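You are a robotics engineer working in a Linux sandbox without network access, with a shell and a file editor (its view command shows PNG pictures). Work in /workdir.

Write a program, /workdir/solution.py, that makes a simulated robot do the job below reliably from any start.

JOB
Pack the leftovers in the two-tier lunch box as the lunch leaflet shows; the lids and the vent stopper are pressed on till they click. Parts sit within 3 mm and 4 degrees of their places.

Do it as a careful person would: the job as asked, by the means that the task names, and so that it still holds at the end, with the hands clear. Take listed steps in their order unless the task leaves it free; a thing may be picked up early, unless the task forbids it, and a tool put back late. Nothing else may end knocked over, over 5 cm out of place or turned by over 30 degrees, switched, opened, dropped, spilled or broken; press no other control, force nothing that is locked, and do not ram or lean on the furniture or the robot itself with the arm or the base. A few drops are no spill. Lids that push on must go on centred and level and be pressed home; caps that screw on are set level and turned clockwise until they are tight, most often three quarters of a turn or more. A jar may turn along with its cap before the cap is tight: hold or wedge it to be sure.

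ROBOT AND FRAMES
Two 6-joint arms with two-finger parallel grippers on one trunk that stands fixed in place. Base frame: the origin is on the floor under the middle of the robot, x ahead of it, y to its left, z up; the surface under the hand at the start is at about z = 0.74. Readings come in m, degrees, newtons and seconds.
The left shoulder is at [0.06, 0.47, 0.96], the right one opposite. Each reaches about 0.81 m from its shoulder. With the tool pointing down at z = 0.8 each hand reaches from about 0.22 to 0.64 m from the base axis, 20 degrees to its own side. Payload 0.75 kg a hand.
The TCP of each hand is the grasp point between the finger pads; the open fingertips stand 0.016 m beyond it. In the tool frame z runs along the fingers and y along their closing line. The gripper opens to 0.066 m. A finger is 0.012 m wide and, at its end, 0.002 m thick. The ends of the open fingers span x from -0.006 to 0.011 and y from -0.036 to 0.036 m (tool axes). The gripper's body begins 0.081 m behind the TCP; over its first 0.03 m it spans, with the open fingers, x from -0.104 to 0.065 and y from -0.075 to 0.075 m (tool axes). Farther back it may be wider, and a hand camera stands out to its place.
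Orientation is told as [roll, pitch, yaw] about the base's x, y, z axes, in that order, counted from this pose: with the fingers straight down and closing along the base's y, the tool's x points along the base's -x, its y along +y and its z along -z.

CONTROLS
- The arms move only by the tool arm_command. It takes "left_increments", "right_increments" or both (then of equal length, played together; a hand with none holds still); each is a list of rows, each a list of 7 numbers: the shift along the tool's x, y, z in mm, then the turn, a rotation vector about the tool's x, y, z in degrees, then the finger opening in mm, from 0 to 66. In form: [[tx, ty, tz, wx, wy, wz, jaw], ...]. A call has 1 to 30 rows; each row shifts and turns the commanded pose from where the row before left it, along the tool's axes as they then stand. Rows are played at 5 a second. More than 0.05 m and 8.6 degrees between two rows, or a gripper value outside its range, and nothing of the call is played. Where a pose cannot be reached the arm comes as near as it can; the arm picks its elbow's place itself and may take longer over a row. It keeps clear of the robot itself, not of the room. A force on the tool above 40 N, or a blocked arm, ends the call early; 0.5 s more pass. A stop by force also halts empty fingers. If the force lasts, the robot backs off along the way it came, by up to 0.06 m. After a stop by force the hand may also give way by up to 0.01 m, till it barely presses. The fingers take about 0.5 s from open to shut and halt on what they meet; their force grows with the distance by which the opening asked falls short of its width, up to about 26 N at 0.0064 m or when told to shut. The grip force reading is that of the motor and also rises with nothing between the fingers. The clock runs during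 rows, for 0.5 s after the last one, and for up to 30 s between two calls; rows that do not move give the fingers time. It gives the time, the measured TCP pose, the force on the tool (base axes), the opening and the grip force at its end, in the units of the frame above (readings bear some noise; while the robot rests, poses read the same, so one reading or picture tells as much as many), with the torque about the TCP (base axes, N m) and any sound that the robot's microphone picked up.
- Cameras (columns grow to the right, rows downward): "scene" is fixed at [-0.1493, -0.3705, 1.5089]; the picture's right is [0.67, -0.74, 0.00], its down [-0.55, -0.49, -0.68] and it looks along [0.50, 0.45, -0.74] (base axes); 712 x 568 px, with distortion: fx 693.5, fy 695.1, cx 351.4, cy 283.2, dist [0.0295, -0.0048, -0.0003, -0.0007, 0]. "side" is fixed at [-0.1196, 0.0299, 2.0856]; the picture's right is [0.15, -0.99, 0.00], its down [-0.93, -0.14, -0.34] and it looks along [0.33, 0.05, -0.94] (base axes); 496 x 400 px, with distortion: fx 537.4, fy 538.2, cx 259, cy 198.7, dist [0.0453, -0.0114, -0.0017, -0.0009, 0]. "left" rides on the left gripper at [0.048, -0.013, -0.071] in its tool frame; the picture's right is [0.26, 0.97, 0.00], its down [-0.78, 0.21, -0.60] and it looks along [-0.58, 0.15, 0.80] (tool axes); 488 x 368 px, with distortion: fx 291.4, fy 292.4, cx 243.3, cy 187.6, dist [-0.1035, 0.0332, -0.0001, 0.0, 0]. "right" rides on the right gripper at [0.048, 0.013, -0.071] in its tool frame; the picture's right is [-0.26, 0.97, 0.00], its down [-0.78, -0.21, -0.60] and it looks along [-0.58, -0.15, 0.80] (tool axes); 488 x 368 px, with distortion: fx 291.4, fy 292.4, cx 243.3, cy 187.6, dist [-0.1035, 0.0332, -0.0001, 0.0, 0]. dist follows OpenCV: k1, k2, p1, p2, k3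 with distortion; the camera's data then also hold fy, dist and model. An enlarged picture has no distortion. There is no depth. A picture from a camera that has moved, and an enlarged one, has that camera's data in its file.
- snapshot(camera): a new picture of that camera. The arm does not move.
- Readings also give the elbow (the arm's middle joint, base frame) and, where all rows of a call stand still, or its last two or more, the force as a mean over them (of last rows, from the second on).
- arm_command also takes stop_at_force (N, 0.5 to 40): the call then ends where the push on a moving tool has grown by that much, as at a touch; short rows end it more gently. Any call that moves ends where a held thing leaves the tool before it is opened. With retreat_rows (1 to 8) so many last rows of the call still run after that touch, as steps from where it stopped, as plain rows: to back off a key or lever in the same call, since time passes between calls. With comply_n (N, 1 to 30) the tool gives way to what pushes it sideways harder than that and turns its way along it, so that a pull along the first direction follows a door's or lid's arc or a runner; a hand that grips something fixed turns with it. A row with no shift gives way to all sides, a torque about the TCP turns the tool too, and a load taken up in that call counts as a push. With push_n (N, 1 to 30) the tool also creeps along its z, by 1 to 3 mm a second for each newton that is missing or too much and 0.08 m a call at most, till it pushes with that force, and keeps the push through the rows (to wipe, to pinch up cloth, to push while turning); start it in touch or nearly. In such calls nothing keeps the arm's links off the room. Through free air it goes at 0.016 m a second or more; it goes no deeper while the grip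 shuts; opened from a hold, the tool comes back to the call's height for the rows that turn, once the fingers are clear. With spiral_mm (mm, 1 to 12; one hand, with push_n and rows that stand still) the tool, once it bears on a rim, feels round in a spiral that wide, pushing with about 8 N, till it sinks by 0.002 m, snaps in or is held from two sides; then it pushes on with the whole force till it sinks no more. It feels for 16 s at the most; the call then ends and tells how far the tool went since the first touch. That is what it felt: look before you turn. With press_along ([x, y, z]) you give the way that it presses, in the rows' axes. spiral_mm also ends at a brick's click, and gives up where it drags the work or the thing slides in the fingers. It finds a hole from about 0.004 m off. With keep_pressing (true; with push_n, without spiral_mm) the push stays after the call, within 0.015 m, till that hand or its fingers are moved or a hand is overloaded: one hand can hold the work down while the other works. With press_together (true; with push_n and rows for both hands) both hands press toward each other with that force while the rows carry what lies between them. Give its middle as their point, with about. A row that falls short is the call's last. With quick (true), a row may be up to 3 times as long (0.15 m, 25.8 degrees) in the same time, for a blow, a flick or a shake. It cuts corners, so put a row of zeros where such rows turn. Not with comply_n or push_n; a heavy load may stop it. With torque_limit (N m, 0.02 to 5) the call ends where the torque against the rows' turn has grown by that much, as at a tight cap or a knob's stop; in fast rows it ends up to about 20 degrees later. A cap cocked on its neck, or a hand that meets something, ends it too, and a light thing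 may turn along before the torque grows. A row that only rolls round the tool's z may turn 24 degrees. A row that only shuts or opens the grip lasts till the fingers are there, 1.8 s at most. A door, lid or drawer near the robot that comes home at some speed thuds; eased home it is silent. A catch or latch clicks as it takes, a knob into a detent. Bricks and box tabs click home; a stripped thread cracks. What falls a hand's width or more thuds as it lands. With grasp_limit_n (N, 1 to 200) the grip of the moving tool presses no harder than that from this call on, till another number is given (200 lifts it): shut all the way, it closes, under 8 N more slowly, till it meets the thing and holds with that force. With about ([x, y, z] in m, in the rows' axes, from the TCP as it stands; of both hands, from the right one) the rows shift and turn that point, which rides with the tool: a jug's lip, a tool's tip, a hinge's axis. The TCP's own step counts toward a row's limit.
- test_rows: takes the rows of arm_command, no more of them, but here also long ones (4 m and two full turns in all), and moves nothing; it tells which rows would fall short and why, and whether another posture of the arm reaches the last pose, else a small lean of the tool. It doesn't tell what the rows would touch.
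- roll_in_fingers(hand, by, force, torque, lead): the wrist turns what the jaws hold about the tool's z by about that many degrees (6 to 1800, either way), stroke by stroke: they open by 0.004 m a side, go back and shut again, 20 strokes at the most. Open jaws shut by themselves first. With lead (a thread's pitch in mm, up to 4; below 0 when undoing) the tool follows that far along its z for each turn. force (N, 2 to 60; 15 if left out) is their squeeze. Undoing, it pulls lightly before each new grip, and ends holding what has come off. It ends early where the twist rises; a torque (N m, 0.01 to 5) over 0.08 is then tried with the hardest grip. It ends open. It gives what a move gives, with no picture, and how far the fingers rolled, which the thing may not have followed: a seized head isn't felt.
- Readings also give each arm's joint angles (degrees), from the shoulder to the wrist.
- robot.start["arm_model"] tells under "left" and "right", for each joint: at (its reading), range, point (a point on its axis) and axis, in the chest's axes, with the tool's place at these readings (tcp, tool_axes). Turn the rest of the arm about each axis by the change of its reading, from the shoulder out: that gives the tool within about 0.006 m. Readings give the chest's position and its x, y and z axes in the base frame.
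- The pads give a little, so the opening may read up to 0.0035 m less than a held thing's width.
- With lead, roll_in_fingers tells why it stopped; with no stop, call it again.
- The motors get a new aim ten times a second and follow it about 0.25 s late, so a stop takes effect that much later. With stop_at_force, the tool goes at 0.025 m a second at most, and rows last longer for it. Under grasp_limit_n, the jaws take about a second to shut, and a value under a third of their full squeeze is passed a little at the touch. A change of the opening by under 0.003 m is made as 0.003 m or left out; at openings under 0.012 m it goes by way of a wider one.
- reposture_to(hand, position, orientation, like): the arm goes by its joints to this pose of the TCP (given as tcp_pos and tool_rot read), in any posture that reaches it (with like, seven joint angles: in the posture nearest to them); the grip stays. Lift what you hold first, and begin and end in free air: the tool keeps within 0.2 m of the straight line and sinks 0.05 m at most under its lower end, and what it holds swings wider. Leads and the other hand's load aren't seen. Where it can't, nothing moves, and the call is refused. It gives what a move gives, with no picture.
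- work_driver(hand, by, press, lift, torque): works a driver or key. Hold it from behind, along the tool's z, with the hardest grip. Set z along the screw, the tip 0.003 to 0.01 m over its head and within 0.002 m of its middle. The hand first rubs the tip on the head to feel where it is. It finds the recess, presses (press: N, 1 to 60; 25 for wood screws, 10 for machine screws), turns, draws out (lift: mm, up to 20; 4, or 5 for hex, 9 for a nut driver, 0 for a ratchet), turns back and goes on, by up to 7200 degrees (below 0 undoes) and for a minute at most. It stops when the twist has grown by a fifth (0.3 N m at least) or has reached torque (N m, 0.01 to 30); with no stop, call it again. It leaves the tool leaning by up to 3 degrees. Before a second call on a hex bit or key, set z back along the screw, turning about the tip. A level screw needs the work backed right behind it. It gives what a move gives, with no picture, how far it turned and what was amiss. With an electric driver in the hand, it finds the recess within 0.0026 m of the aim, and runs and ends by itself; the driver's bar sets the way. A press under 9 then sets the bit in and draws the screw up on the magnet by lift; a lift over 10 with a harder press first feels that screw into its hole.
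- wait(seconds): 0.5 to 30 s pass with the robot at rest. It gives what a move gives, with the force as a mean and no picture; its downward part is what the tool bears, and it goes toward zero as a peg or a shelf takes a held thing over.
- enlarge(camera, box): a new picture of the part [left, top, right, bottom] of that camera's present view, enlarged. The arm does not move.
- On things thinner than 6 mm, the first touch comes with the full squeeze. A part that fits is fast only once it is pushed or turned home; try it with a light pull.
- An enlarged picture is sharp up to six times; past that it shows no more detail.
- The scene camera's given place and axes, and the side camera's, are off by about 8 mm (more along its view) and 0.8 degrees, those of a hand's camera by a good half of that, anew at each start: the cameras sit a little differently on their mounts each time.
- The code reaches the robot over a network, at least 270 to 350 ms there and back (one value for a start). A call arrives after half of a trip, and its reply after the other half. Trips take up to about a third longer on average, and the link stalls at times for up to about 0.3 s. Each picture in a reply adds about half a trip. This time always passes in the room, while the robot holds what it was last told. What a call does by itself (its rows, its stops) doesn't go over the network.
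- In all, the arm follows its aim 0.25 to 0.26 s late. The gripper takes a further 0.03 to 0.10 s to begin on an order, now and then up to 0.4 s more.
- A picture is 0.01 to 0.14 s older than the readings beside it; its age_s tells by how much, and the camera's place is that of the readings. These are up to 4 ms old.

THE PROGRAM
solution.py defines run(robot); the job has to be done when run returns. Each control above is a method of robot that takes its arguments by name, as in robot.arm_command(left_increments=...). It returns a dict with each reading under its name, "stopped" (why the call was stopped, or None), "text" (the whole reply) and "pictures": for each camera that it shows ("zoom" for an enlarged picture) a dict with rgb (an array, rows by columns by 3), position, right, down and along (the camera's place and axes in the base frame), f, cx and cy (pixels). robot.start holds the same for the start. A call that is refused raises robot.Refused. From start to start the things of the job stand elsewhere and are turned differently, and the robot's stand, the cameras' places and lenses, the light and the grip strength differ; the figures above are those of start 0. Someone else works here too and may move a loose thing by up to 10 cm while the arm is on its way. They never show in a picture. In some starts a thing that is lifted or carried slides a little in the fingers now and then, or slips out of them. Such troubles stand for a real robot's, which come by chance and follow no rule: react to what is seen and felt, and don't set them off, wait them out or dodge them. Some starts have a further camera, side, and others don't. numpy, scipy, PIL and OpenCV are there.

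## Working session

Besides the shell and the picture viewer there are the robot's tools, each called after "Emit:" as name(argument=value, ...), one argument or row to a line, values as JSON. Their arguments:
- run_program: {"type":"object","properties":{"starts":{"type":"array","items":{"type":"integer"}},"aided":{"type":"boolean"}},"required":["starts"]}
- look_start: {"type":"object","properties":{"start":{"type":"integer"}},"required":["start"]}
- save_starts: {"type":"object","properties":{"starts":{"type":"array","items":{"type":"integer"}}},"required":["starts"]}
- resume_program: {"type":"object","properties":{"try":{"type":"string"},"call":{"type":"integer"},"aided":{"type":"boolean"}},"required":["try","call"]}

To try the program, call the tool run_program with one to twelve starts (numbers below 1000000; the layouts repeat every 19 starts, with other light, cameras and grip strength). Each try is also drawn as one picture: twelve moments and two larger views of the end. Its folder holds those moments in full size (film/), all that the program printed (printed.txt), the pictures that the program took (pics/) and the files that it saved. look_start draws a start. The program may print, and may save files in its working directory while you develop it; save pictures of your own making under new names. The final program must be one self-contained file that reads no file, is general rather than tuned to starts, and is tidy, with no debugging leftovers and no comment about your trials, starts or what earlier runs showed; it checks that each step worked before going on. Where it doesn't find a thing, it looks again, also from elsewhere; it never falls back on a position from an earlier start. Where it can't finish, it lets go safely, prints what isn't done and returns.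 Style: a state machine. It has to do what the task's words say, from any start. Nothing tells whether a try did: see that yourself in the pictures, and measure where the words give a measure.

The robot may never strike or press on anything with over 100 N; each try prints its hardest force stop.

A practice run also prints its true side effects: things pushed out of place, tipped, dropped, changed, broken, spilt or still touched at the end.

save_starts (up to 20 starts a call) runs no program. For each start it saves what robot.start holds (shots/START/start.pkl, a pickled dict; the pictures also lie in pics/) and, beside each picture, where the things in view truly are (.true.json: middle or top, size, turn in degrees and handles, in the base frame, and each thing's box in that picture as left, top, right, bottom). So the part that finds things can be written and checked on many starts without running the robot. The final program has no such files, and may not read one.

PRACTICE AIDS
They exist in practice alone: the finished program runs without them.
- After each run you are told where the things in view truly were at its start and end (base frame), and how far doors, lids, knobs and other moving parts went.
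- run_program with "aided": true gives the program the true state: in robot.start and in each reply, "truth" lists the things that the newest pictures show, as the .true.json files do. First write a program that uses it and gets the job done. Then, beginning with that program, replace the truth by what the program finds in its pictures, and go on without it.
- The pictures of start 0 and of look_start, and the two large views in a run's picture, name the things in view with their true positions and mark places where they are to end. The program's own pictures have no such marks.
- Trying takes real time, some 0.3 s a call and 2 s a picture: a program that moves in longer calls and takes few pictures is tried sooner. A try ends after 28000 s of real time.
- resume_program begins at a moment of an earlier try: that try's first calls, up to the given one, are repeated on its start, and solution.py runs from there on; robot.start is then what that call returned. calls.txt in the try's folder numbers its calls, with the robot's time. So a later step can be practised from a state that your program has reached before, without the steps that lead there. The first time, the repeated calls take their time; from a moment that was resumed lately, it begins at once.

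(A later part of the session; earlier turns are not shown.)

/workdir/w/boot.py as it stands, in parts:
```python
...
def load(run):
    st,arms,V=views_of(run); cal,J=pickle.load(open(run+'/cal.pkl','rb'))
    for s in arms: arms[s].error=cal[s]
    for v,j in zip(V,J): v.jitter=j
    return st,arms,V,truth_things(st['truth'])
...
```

```bash
cd /workdir && awk '/> plan pot lid/{p=1} p' runs/023_start17/dev.txt | cut -c1-180 | head -110
```

```text
> plan pot lid call 789 t=1356
  leg right relay cost 3.1 pick [ 0.   -0.   44.89] place [229.82 -46.22 763.  ] [  0.     0.   159.56] open 59 cpu 1.1
> approach pot lid call 794 t=1361
  look 796 cal (0.6 -0.4 0.8|-0.0 -0.1 0.1) box (0.0 0.0 0.0|0.0 0.0 0.0) pot:48/48 +5
  look 798 cal (1.1 -0.4 -0.1|0.0 0.0 0.0) box (0.0 0.0 0.0|0.0 0.0 0.0) pot:77/83 +5
> grasp pot lid call 798 t=1367
  settle 800 (-0.3 -0.1 1.1|0.0 0.1 0.0) F [-0.3 -0.2 -1.4]
  settle 803 (-0.3 -0.6 -0.5|-0.0 0.1 0.1) F [-3.3 -3.6 -0.8]
  gap 44.4 (-0.2 0.0 0.1|0.0 0.0 0.0)
> carry pot lid call 805 t=1377
  load q1.00 seen0.77 (-1.1 -0.4 -0.7|0.0 0.0 -0.0) gap 44.4
  look 807 cal (0.0 0.0 0.0|0.0 0.0 0.0) box (0.0 0.0 0.0|0.0 0.0 0.0)  +0
  load q0.92 seen0.76 (-1.2 -0.5 -0.3|0.0 -0.0 -0.0) gap 44.4
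  look 809 cal (0.0 0.0 0.0|0.0 0.0 0.0) box (0.0 0.0 0.0|0.0 0.0 0.0)  +0
> set_down pot lid call 809 t=1389
  settle 812 (0.4 0.0 0.3|-0.0 -0.0 0.1) F [ 1.1  3.2 -0.1]
  settle 814 (0.4 0.4 -0.3|-0.1 0.1 0.1) F [-2.  -4.4 -0.3]
  lower 815 entry 5 (0.7 1.1 0.6|0.1 -0.2 -0.1) F [2.5 3.7 1. ]
> release pot lid call 815 t=1397
> plan pot lid call 818 t=1400
  leg left last cost 0.1 pick [  0.     0.   -35.44] place [427.25 166.22 838.24] [ -0.    -0.   -20.44] open 59 cpu 0.6
> preview pot lid call 820 t=1404
  look 822 cal (0.1 0.1 -0.0|0.0 -0.0 0.0) box (0.1 0.5 0.0|-0.0 -0.0 -0.0) upp:100/100 +2
  look 824 cal (-0.0 0.2 0.1|0.0 0.0 0.0) box (-0.0 0.6 -0.0|-0.0 -0.0 0.0) upp:39/48 +2
> approach pot lid call 824 t=1409
  look 826 cal (0.3 -0.0 0.2|0.0 -0.2 -0.1) box (0.3 0.0 0.0|-0.0 0.0 0.4) upp:14/21 pot:50/50 +5
  look 828 cal (0.4 -0.2 -0.0|-0.0 -0.1 -0.0) box (0.2 -0.2 0.0|-0.0 0.0 0.3) pot:75/85 +3
> grasp pot lid call 828 t=1413
  settle 833 (0.2 1.1 -2.7|0.3 0.3 -0.1) F [ 1.9 -3.4  0.5]
  settle 838 (-0.6 3.8 10.6|0.9 0.5 -0.0) F [ 0.1 -1.3  2.4]
  SETBACK 1 grasp pot lid -> search call 840
  gap 65.8 None
> search pot lid call 840 t=1423
  look 846 cal (0.0 0.1 0.3|0.0 -0.1 0.0) box (0.6 0.7 0.0|-0.0 0.0 -0.1) upp:30/38 +2
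  look 848 cal (-0.3 0.1 0.4|0.1 0.1 -0.1) box (0.4 0.5 -0.0|-0.0 0.0 -0.3) upp:33/40 +5
  look 850 cal (-0.5 0.1 0.6|0.1 0.0 -0.0) box (0.6 0.6 -0.0|-0.0 0.0 -0.3) upp:34/39 +0
> plan pot lid call 850 t=1436
  leg left last cost 0.1 pick [   0.      0.   -162.23] place [427.55 166.5  838.24] [ -0.    -0.   -20.47] open 59 cpu 0.6
> preview pot lid call 852 t=1439
  look 854 cal (0.3 0.5 0.2|0.1 -0.0 0.0) box (-0.2 0.1 -0.0|-0.0 -0.0 -0.0) upp:97/97 +2
  look 856 cal (0.4 0.5 0.2|0.0 0.0 0.0) box (-0.3 -0.1 0.0|0.0 -0.0 0.0) upp:42/49 +2
> approach pot lid call 856 t=1443
  look 858 cal (-0.5 0.1 0.2|0.0 0.0 -0.1) box (0.0 0.0 0.0|0.0 0.0 0.0) pot:51/51 +0
  look 860 cal (-0.4 0.0 0.3|0.0 -0.0 -0.1) box (0.0 0.0 0.0|0.0 0.0 0.0) pot:85/85 +0
> grasp pot lid call 860 t=1449
  settle 865 (-1.6 6.9 0.0|2.1 0.8 -0.1) F [ 2.  -4.1 -0.3]
  settle 870 (-3.1 8.3 -0.3|2.1 0.9 -0.2) F [-0.3 -1.2  0.7]
  SETBACK 2 grasp pot lid -> search call 872
  gap 65.8 None
> search pot lid call 872 t=1467
  look 878 cal (-0.3 -0.2 0.3|-0.1 -0.2 0.1) box (0.6 -0.3 0.0|-0.0 0.0 0.1) upp:67/69 +4
  look 880 cal (-0.2 -0.4 0.1|-0.1 -0.1 0.1) box (0.4 -0.8 -0.0|-0.0 0.0 0.1)  +5
  look 882 cal (-0.3 -0.3 0.3|-0.1 -0.0 0.0) box (0.6 -0.6 -0.0|-0.0 0.0 0.1) upp:21/21 +0
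> plan pot lid call 882 t=1480
  leg right relay cost 9.1 pick [  0.   -28.   120.12] place [236.54 -48.72 764.49] [  0.   -28.   159.65] open 50 cpu 1.3
> approach pot lid call 895 t=1488
  look 897 cal (-0.2 0.1 0.6|0.0 0.0 0.1) box (-0.0 -0.2 -0.0|0.0 -0.0 0.0) upp:15/15 pot:32/46 +1
  look 899 cal (-0.8 0.5 -0.2|0.0 0.1 0.1) box (-0.1 -0.5 -0.0|0.0 -0.0 0.0) pot:33/76 +1
  MISSES pot lid 0.43 1.00 [226.39 -26.73 749.42] []
  SETBACK 3 approach pot lid -> search call 899
> search pot lid call 899 t=1493
  look 904 cal (0.1 -0.9 0.3|-0.1 0.1 0.2) box (-0.7 0.1 -0.0|-0.0 0.0 0.1) upp:48/52 +5
  look 906 cal (0.3 -0.7 0.3|-0.1 0.1 0.1) box (-0.1 0.1 -0.0|0.0 0.0 -0.1) upp:16/16 +1
  look 908 cal (0.3 -0.7 0.3|-0.1 0.0 0.1) box (-0.1 0.1 -0.0|0.0 0.0 -0.1)  +0
> plan pot lid call 908 t=1504
  SETBACK 4 plan pot lid -> approach call 918
  leg right relay cost 8.9 pick [  0.    20.   -59.33] place [286.44 -50.54 761.38] [  0.    20.   -20.36] open 50 cpu 1.3
> approach pot lid call 918 t=1512
  look 920 cal (0.3 -1.1 -1.2|-0.2 -0.1 0.2) box (0.0 0.0 0.0|0.0 0.0 0.0) pot:48/48 +3
  look 922 cal (0.8 -1.3 -0.4|-0.1 -0.1 0.1) box (0.0 0.0 0.0|0.0 0.0 0.0) pot:83/83 +0
> grasp pot lid call 922 t=1517
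  settle 925 (0.1 -0.9 -0.9|-0.1 -0.2 -0.1) F [-2.2 -3.5 -1. ]
  settle 930 (-0.8 0.1 2.3|0.1 0.1 0.0) F [ 0.   1.2 -2.3]
  gap 44.1 (-1.1 0.0 2.3|0.0 0.0 0.0)
> carry pot lid call 932 t=1530
  load q0.99 seen0.78 (-0.2 -0.3 2.0|0.0 -0.0 -0.0) gap 44.1
  look 934 cal (1.0 -1.1 -0.5|-0.1 -0.1 0.1) box (0.3 -0.6 -0.0|0.0 0.0 -0.1) upp:21/21 +4
  load q1.00 seen0.79 (-0.1 -0.3 2.0|0.0 0.0 -0.0) gap 44.1
  look 936 cal (0.9 -1.0 -0.5|-0.1 -0.1 0.2) box (0.3 -0.6 -0.0|0.0 0.0 -0.1)  +0
> set_down pot lid call 936 t=1540
  settle 942 (1.4 3.4 6.0|0.7 -0.4 -0.1) F [ 3.   4.3 -1.2]
  JAM 944 entry 7 (-0.1 0.6 10.7|0.4 -0.2 0.1) F [-3.3 -4.4 -0.1]
> release pot lid call 944 t=1556
> plan pot lid call 947 t=1565
  leg left last cost 0.8 pick [   0.      0.   -110.36] place [428.02 167.66 838.22] [-0.    0.   24.49] open 59 cpu 0.5
> preview pot lid call 949 t=1569
  look 951 cal (0.4 -0.3 -0.1|0.0 -0.1 -0.1) box (-0.3 0.7 0.0|-0.0 -0.0 0.1) upp:83/83 +4
  look 953 cal (0.5 0.0 -0.1|-0.1 -0.0 0.0) box (-0.6 0.5 0.0|-0.0 -0.0 0.0)  +3
> approach pot lid call 953 t=1575
  look 955 cal (0.5 -0.3 0.7|-0.1 -0.1 0.0) box (0.0 0.0 0.0|0.0 0.0 0.0) pot:49/49 +1
  look 957 cal (0.3 -0.5 0.1|-0.1 -0.2 -0.1) box (0.0 0.0 0.0|0.0 0.0 0.0) pot:84/84 +1
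> grasp pot lid call 957 t=1582
  settle 962 (-1.5 6.0 -0.0|1.6 0.7 -0.1) F [ 1.6 -4.3 -0.9]
  settle 967 (-2.5 8.2 -0.7|2.0 0.9 -0.0) F [-0.4  1.1 -0.8]
  SETBACK 5 grasp pot lid -> search call 969
  gap 65.8 None
> search pot lid call 969 t=1595
  look 975 cal (-0.2 -0.3 0.9|0.0 0.0 -0.0) box (0.3 1.0 -0.0|-0.0 0.0 -0.1) upp:41/42 +4
  look 977 cal (-0.0 -0.5 0.7|-0.0 -0.0 0.1) box (0.4 0.7 -0.0|-0.0 0.0 0.0)  +5
  look 980 cal (-0.2 -0.5 0.7|-0.0 -0.0 0.1) box (0.3 0.6 -0.0|-0.0 0.0 0.0) upp:40/40 +0
> plan pot lid call 980 t=1612
  leg left last cost 0.6 pick [   0.      0.   -151.28] place [427.58 166.07 838.21] [ -0.   -0.  -20.5] open 59 cpu 0.6
> preview pot lid call 982 t=1617
  look 984 cal (0.4 0.2 -0.2|0.0 -0.0 0.1) box (-0.2 0.3 0.0|-0.0 -0.0 -0.1) upp:97/97 +2
  look 986 cal (0.4 0.2 0.1|-0.0 -0.0 0.0) box (-0.3 0.1 0.0|0.0 -0.0 0.1) upp:45/51 +3
> approach pot lid call 986 t=1623
  look 988 cal (0.2 -0.3 0.7|-0.1 -0.1 0.0) box (0.0 0.0 0.0|0.0 0.0 0.0) pot:50/50 +0
  look 990 cal (0.3 -0.5 0.5|-0.1 -0.0 0.0) box (0.0 0.0 0.0|0.0 0.0 0.0) pot:85/85 +0
> grasp pot lid call 990 t=1630
  settle 995 (-3.5 6.7 -0.9|1.9 0.9 -0.2) F [ 1.  -3.3 -1.5]
```

```bash
cd /workdir && python3 - <<'E'
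import pickle,numpy as np
st,log=pickle.load(open('runs/023_start17/log.pkl','rb'))
for n in list(range(789,794))+[850,851]+list(range(858,870)):
    name,k,rep,p=log[n]
    if name=='test_rows': print(n+1,name,list(k)[0],rep['text'][:420].replace('\n',' | '))
    elif name=='arm_command': print(n+1,rep['left_tcp_pos'],rep['left_tool_rot'],rep['left_joint angles'],rep['left_elbow'],[l for l in rep['text'].split('\n') if ':' not in l[:25] or 'short' in l][:3])
E
awk '/> plan pot lid/{p=1} p' runs/023_start5/dev.txt | grep -E "leg|settle|SETB|EXC|STOP|MISS|JAM|gap [0-9.]+ [(N]" | cut -c1-160 | head -50
```

```text
790 test_rows left_increments left hand would fall short: row 7 (row 7: the arm would meet the robot's body; short by 0.018 m and 0.0 degrees; no clear posture reaches the last pose from here; it does with the tool turned by [-12.0, 9.0, -1.0] degrees about the base axes)
791 test_rows left_increments every row is in reach
792 [0.3032, 0.4296, 1.0] [4.6, 7.6, -35.6] [15.1, -16.5, 0.0, 119.4, -7.0, 82.6, -19.5] [0.0331, 0.4772, 1.2649] ["left joints allow a turn about the tool's z of: [150.0, -190.0]"]
793 test_rows right_increments right hand would fall short: row 6 (row 6: the arm would meet the robot's body; short by 0.017 m and 0.0 degrees; another posture of the arm reaches the last pose)
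794 test_rows right_increments every row is in reach
851 [0.3035, 0.4289, 1.0193] [6.1, 9.4, -35.3] [16.7, -16.2, 0.0, 115.7, -8.8, 87.6, -18.2] [0.034, 0.4781, 1.2651] ["right joints allow a turn about the tool's z of: [190.0, -150.0]"]
852 test_rows left_increments every row is in reach
859 [0.2306, -0.0401, 0.7862] [-3.4, 4.3, -164.2] [73.1, 51.6, 0.0, 61.0, -4.6, 70.8, -89.3] [0.1389, 0.2099, 1.0999] ["left joints allow a turn about the tool's z of: [50.0, -20.0]"]
861 [0.2319, -0.0405, 0.7865] [-3.2, 4.5, -164.2] [73.1, 51.6, 0.0, 60.9, -4.9, 70.7, -89.3] [0.1389, 0.2099, 1.0999] ["left joints allow a turn about the tool's z of: [60.0, -30.0]"]
862 [0.2301, -0.041, 0.7813] [-3.3, 4.4, -166.1] [73.3, 52.0, 0.0, 61.1, -4.8, 70.1, -91.0] [0.1391, 0.209, 1.098] ["left joints allow a turn about the tool's z of: [50.0, -20.0]"]
863 [0.2282, -0.0394, 0.7785] [-3.4, 4.2, -166.1] [73.4, 51.9, 0.0, 61.8, -4.7, 69.6, -90.9] [0.1381, 0.209, 1.098] ["left joints allow a turn about the tool's z of: [50.0, -20.0]"]
864 [0.2297, -0.04, 0.7809] [-3.4, 4.4, -166.1] [73.3, 51.9, 0.0, 61.4, -4.9, 70.0, -90.9] [0.1381, 0.209, 1.098] ["left joints allow a turn about the tool's z of: [50.0, -20.0]"]
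865 [0.2299, -0.0404, 0.7812] [-3.3, 4.5, -166.1] [73.3, 51.8, 0.0, 61.4, -4.9, 69.9, -90.8] [0.1378, 0.209, 1.0992] ["left joints allow a turn about the tool's z of: [50.0, -20.0]"]
866 [0.229, -0.045, 0.7679] [-1.7, 4.4, -166.3] [73.5, 52.9, 0.0, 62.1, -4.9, 66.6, -90.9] [0.138, 0.206, 1.094] ["left joints allow a turn about the tool's z of: [40.0, -10.0]"]
867 [0.2308, -0.0404, 0.7583] [-2.9, 4.5, -166.3] [73.2, 53.9, 0.0, 62.1, -5.0, 66.8, -90.9] [0.14, 0.204, 1.0891] ["left joints allow a turn about the tool's z of: [40.0, -10.0]"]
868 [0.2286, -0.0407, 0.7582] [-3.0, 4.2, -166.3] [73.4, 53.9, 0.0, 62.1, -4.8, 66.9, -90.9] [0.139, 0.204, 1.089] ["left joints allow a turn about the tool's z of: [40.0, -10.0]"]
869 [0.2281, -0.0399, 0.7594] [-3.2, 4.4, -166.3] [73.4, 53.8, 0.0, 62.1, -5.0, 67.2, -90.7] [0.139, 0.204, 1.089] ["left joints allow a turn about the tool's z of: [30.0, -10.0]"]
870 [0.2281, -0.0389, 0.7588] [-3.4, 4.3, -166.4] [73.4, 53.8, 0.0, 62.3, -4.9, 67.2, -90.9] [0.139, 0.204, 1.089] ["left joints allow a turn about the tool's z of: [40.0, -10.0]"]
  leg right relay cost 3.0 pick [ 0.   -0.   43.06] place [238.02 -42.2  763.  ] [ 0.    0.   45.48] open 59 cpu 0.8
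  settle 1003 (0.8 0.8 0.1|0.0 -0.1 0.1) F [-0.9  0.4 -2.1]
  settle 1004 (-0.3 -0.3 0.0|-0.2 0.1 -0.0) F [-1.4 -2.2 -0.8]
  gap 44.0 (0.7 0.0 -0.2|0.0 0.0 0.0)
  settle 1011 (-0.1 -0.1 -0.1|-0.1 0.1 -0.0) F [0.4 3.3 0. ]
  settle 1012 (-0.0 0.1 -0.6|-0.0 0.0 0.1) F [ 1.7  3.  -1.1]
  leg left last cost 0.0 pick [  0.     0.   -14.52] place [437.6  170.24 838.07] [  0.    -0.   -14.56] open 59 cpu 0.6
  settle 1029 (-0.3 0.4 0.8|-0.1 0.3 0.2) F [-0.1  1.  -1.5]
  settle 1034 (-0.9 1.9 8.5|0.1 0.3 0.2) F [-0.2  0.8  3.3]
  SETBACK 1 grasp pot lid -> search call 1036
  gap 66.0 None
  leg left last cost 0.1 pick [ 0.    0.   11.77] place [437.13 170.59 838.07] [  0.    -0.   -14.32] open 59 cpu 0.7
  settle 1063 (-2.0 5.2 -2.4|1.2 0.7 -0.0) F [ 1.7 -7.7 -0.7]
  settle 1068 (-2.6 6.3 9.7|1.7 0.7 0.1) F [-1.   1.9  1.6]
  SETBACK 2 grasp pot lid -> search call 1070
  gap 66.0 None
  leg left last cost 0.7 pick [   0.    0. -165.] place [436.4  169.14 838.07] [  0.    -0.   -29.47] open 59 cpu 0.8
  settle 1098 (-3.2 8.7 0.3|2.4 1.0 -0.1) F [ 1.3 -3.3 -2. ]
  settle 1103 (-1.7 4.3 9.7|1.2 0.5 -0.2) F [ 2.8 -6.6  7.2]
  SETBACK 3 grasp pot lid -> search call 1105
  gap 66.0 None
  leg left last cost 0.7 pick [  0.    0.  -16.2] place [436.09 173.37 838.08] [-0.   -0.   30.52] open 59 cpu 0.8
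  settle 1132 (-3.8 9.5 -2.5|2.7 1.3 -0.2) F [ 0.2  1.4 -0.7]
  settle 1137 (-4.9 13.6 10.0|3.8 1.6 -0.2) F [ 0.8 -2.8 10.6]
  SETBACK 4 grasp pot lid -> search call 1139
  gap 66.0 None
  leg left last cost 0.9 pick [   0.      0.   -165.46] place [436.1  170.49 838.08] [  0.    -0.   -14.32] open 59 cpu 0.7
  settle 1167 (-5.9 17.8 -1.4|4.8 1.9 -0.4) F [-0.1 -1.8 -0.4]
  settle 1172 (-9.8 28.0 17.3|7.5 3.0 -0.4) F [-0.4  0.8  0.2]
  SETBACK 5 grasp pot lid -> search call 1174
  gap 66.0 None
  leg left last cost 1.5 pick [ 0.    0.   14.46] place [436.59 170.29 838.08] [  0.    -0.   -14.39] open 59 cpu 0.7
  settle 1207 (-10.1 29.6 5.9|9.0 3.5 -0.6) F [ 1.3 -6.2 -0.6]
  settle 1212 (-14.4 42.4 14.9|11.4 4.2 -0.9) F [0.3 2.  8.1]
  SETBACK 6 grasp pot lid -> search call 1214
  gap 66.0 None
  leg left last cost 1.9 pick [-0.   10.    2.57] place [427.18 172.53 837.19] [ -0.    10.   165.65] open 59 cpu 0.8
  settle 1253 (-103.9 278.6 159.6|9.1 6.2 -22.2) F [-1.4  2.3 -2.2]
  settle 1259 (-104.9 284.7 160.0|9.2 6.2 -21.5) F [-1.5  2.5 -2.4]
  SETBACK 7 grasp pot lid -> search call 1261
  gap 66.0 None
  SETBACK 8 plan pot lid -> search call 1386
  SETBACK 9 plan pot lid -> search call 1502
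  SETBACK 10 plan pot lid -> search call 1612
  SETBACK 11 plan pot lid -> finish call 1721
```

```bash
cd /workdir && wc -l src/* && ls runs | tail -15
```

```text
   97 src/10_geometry.py
  283 src/20_arm.py
  190 src/30_shapes.py
  391 src/40_vision.py
   65 src/50_survey.py
  135 src/55_scene.py
  243 src/60_planning.py
   76 src/70_eyes.py
  526 src/80_job.py
 2006 total
022_start17
022_start18
022_start3
022_start6
022_start8
023_start11
023_start13
023_start14
023_start15
023_start17
023_start18
023_start3
023_start5
023_start8
023_start9
```

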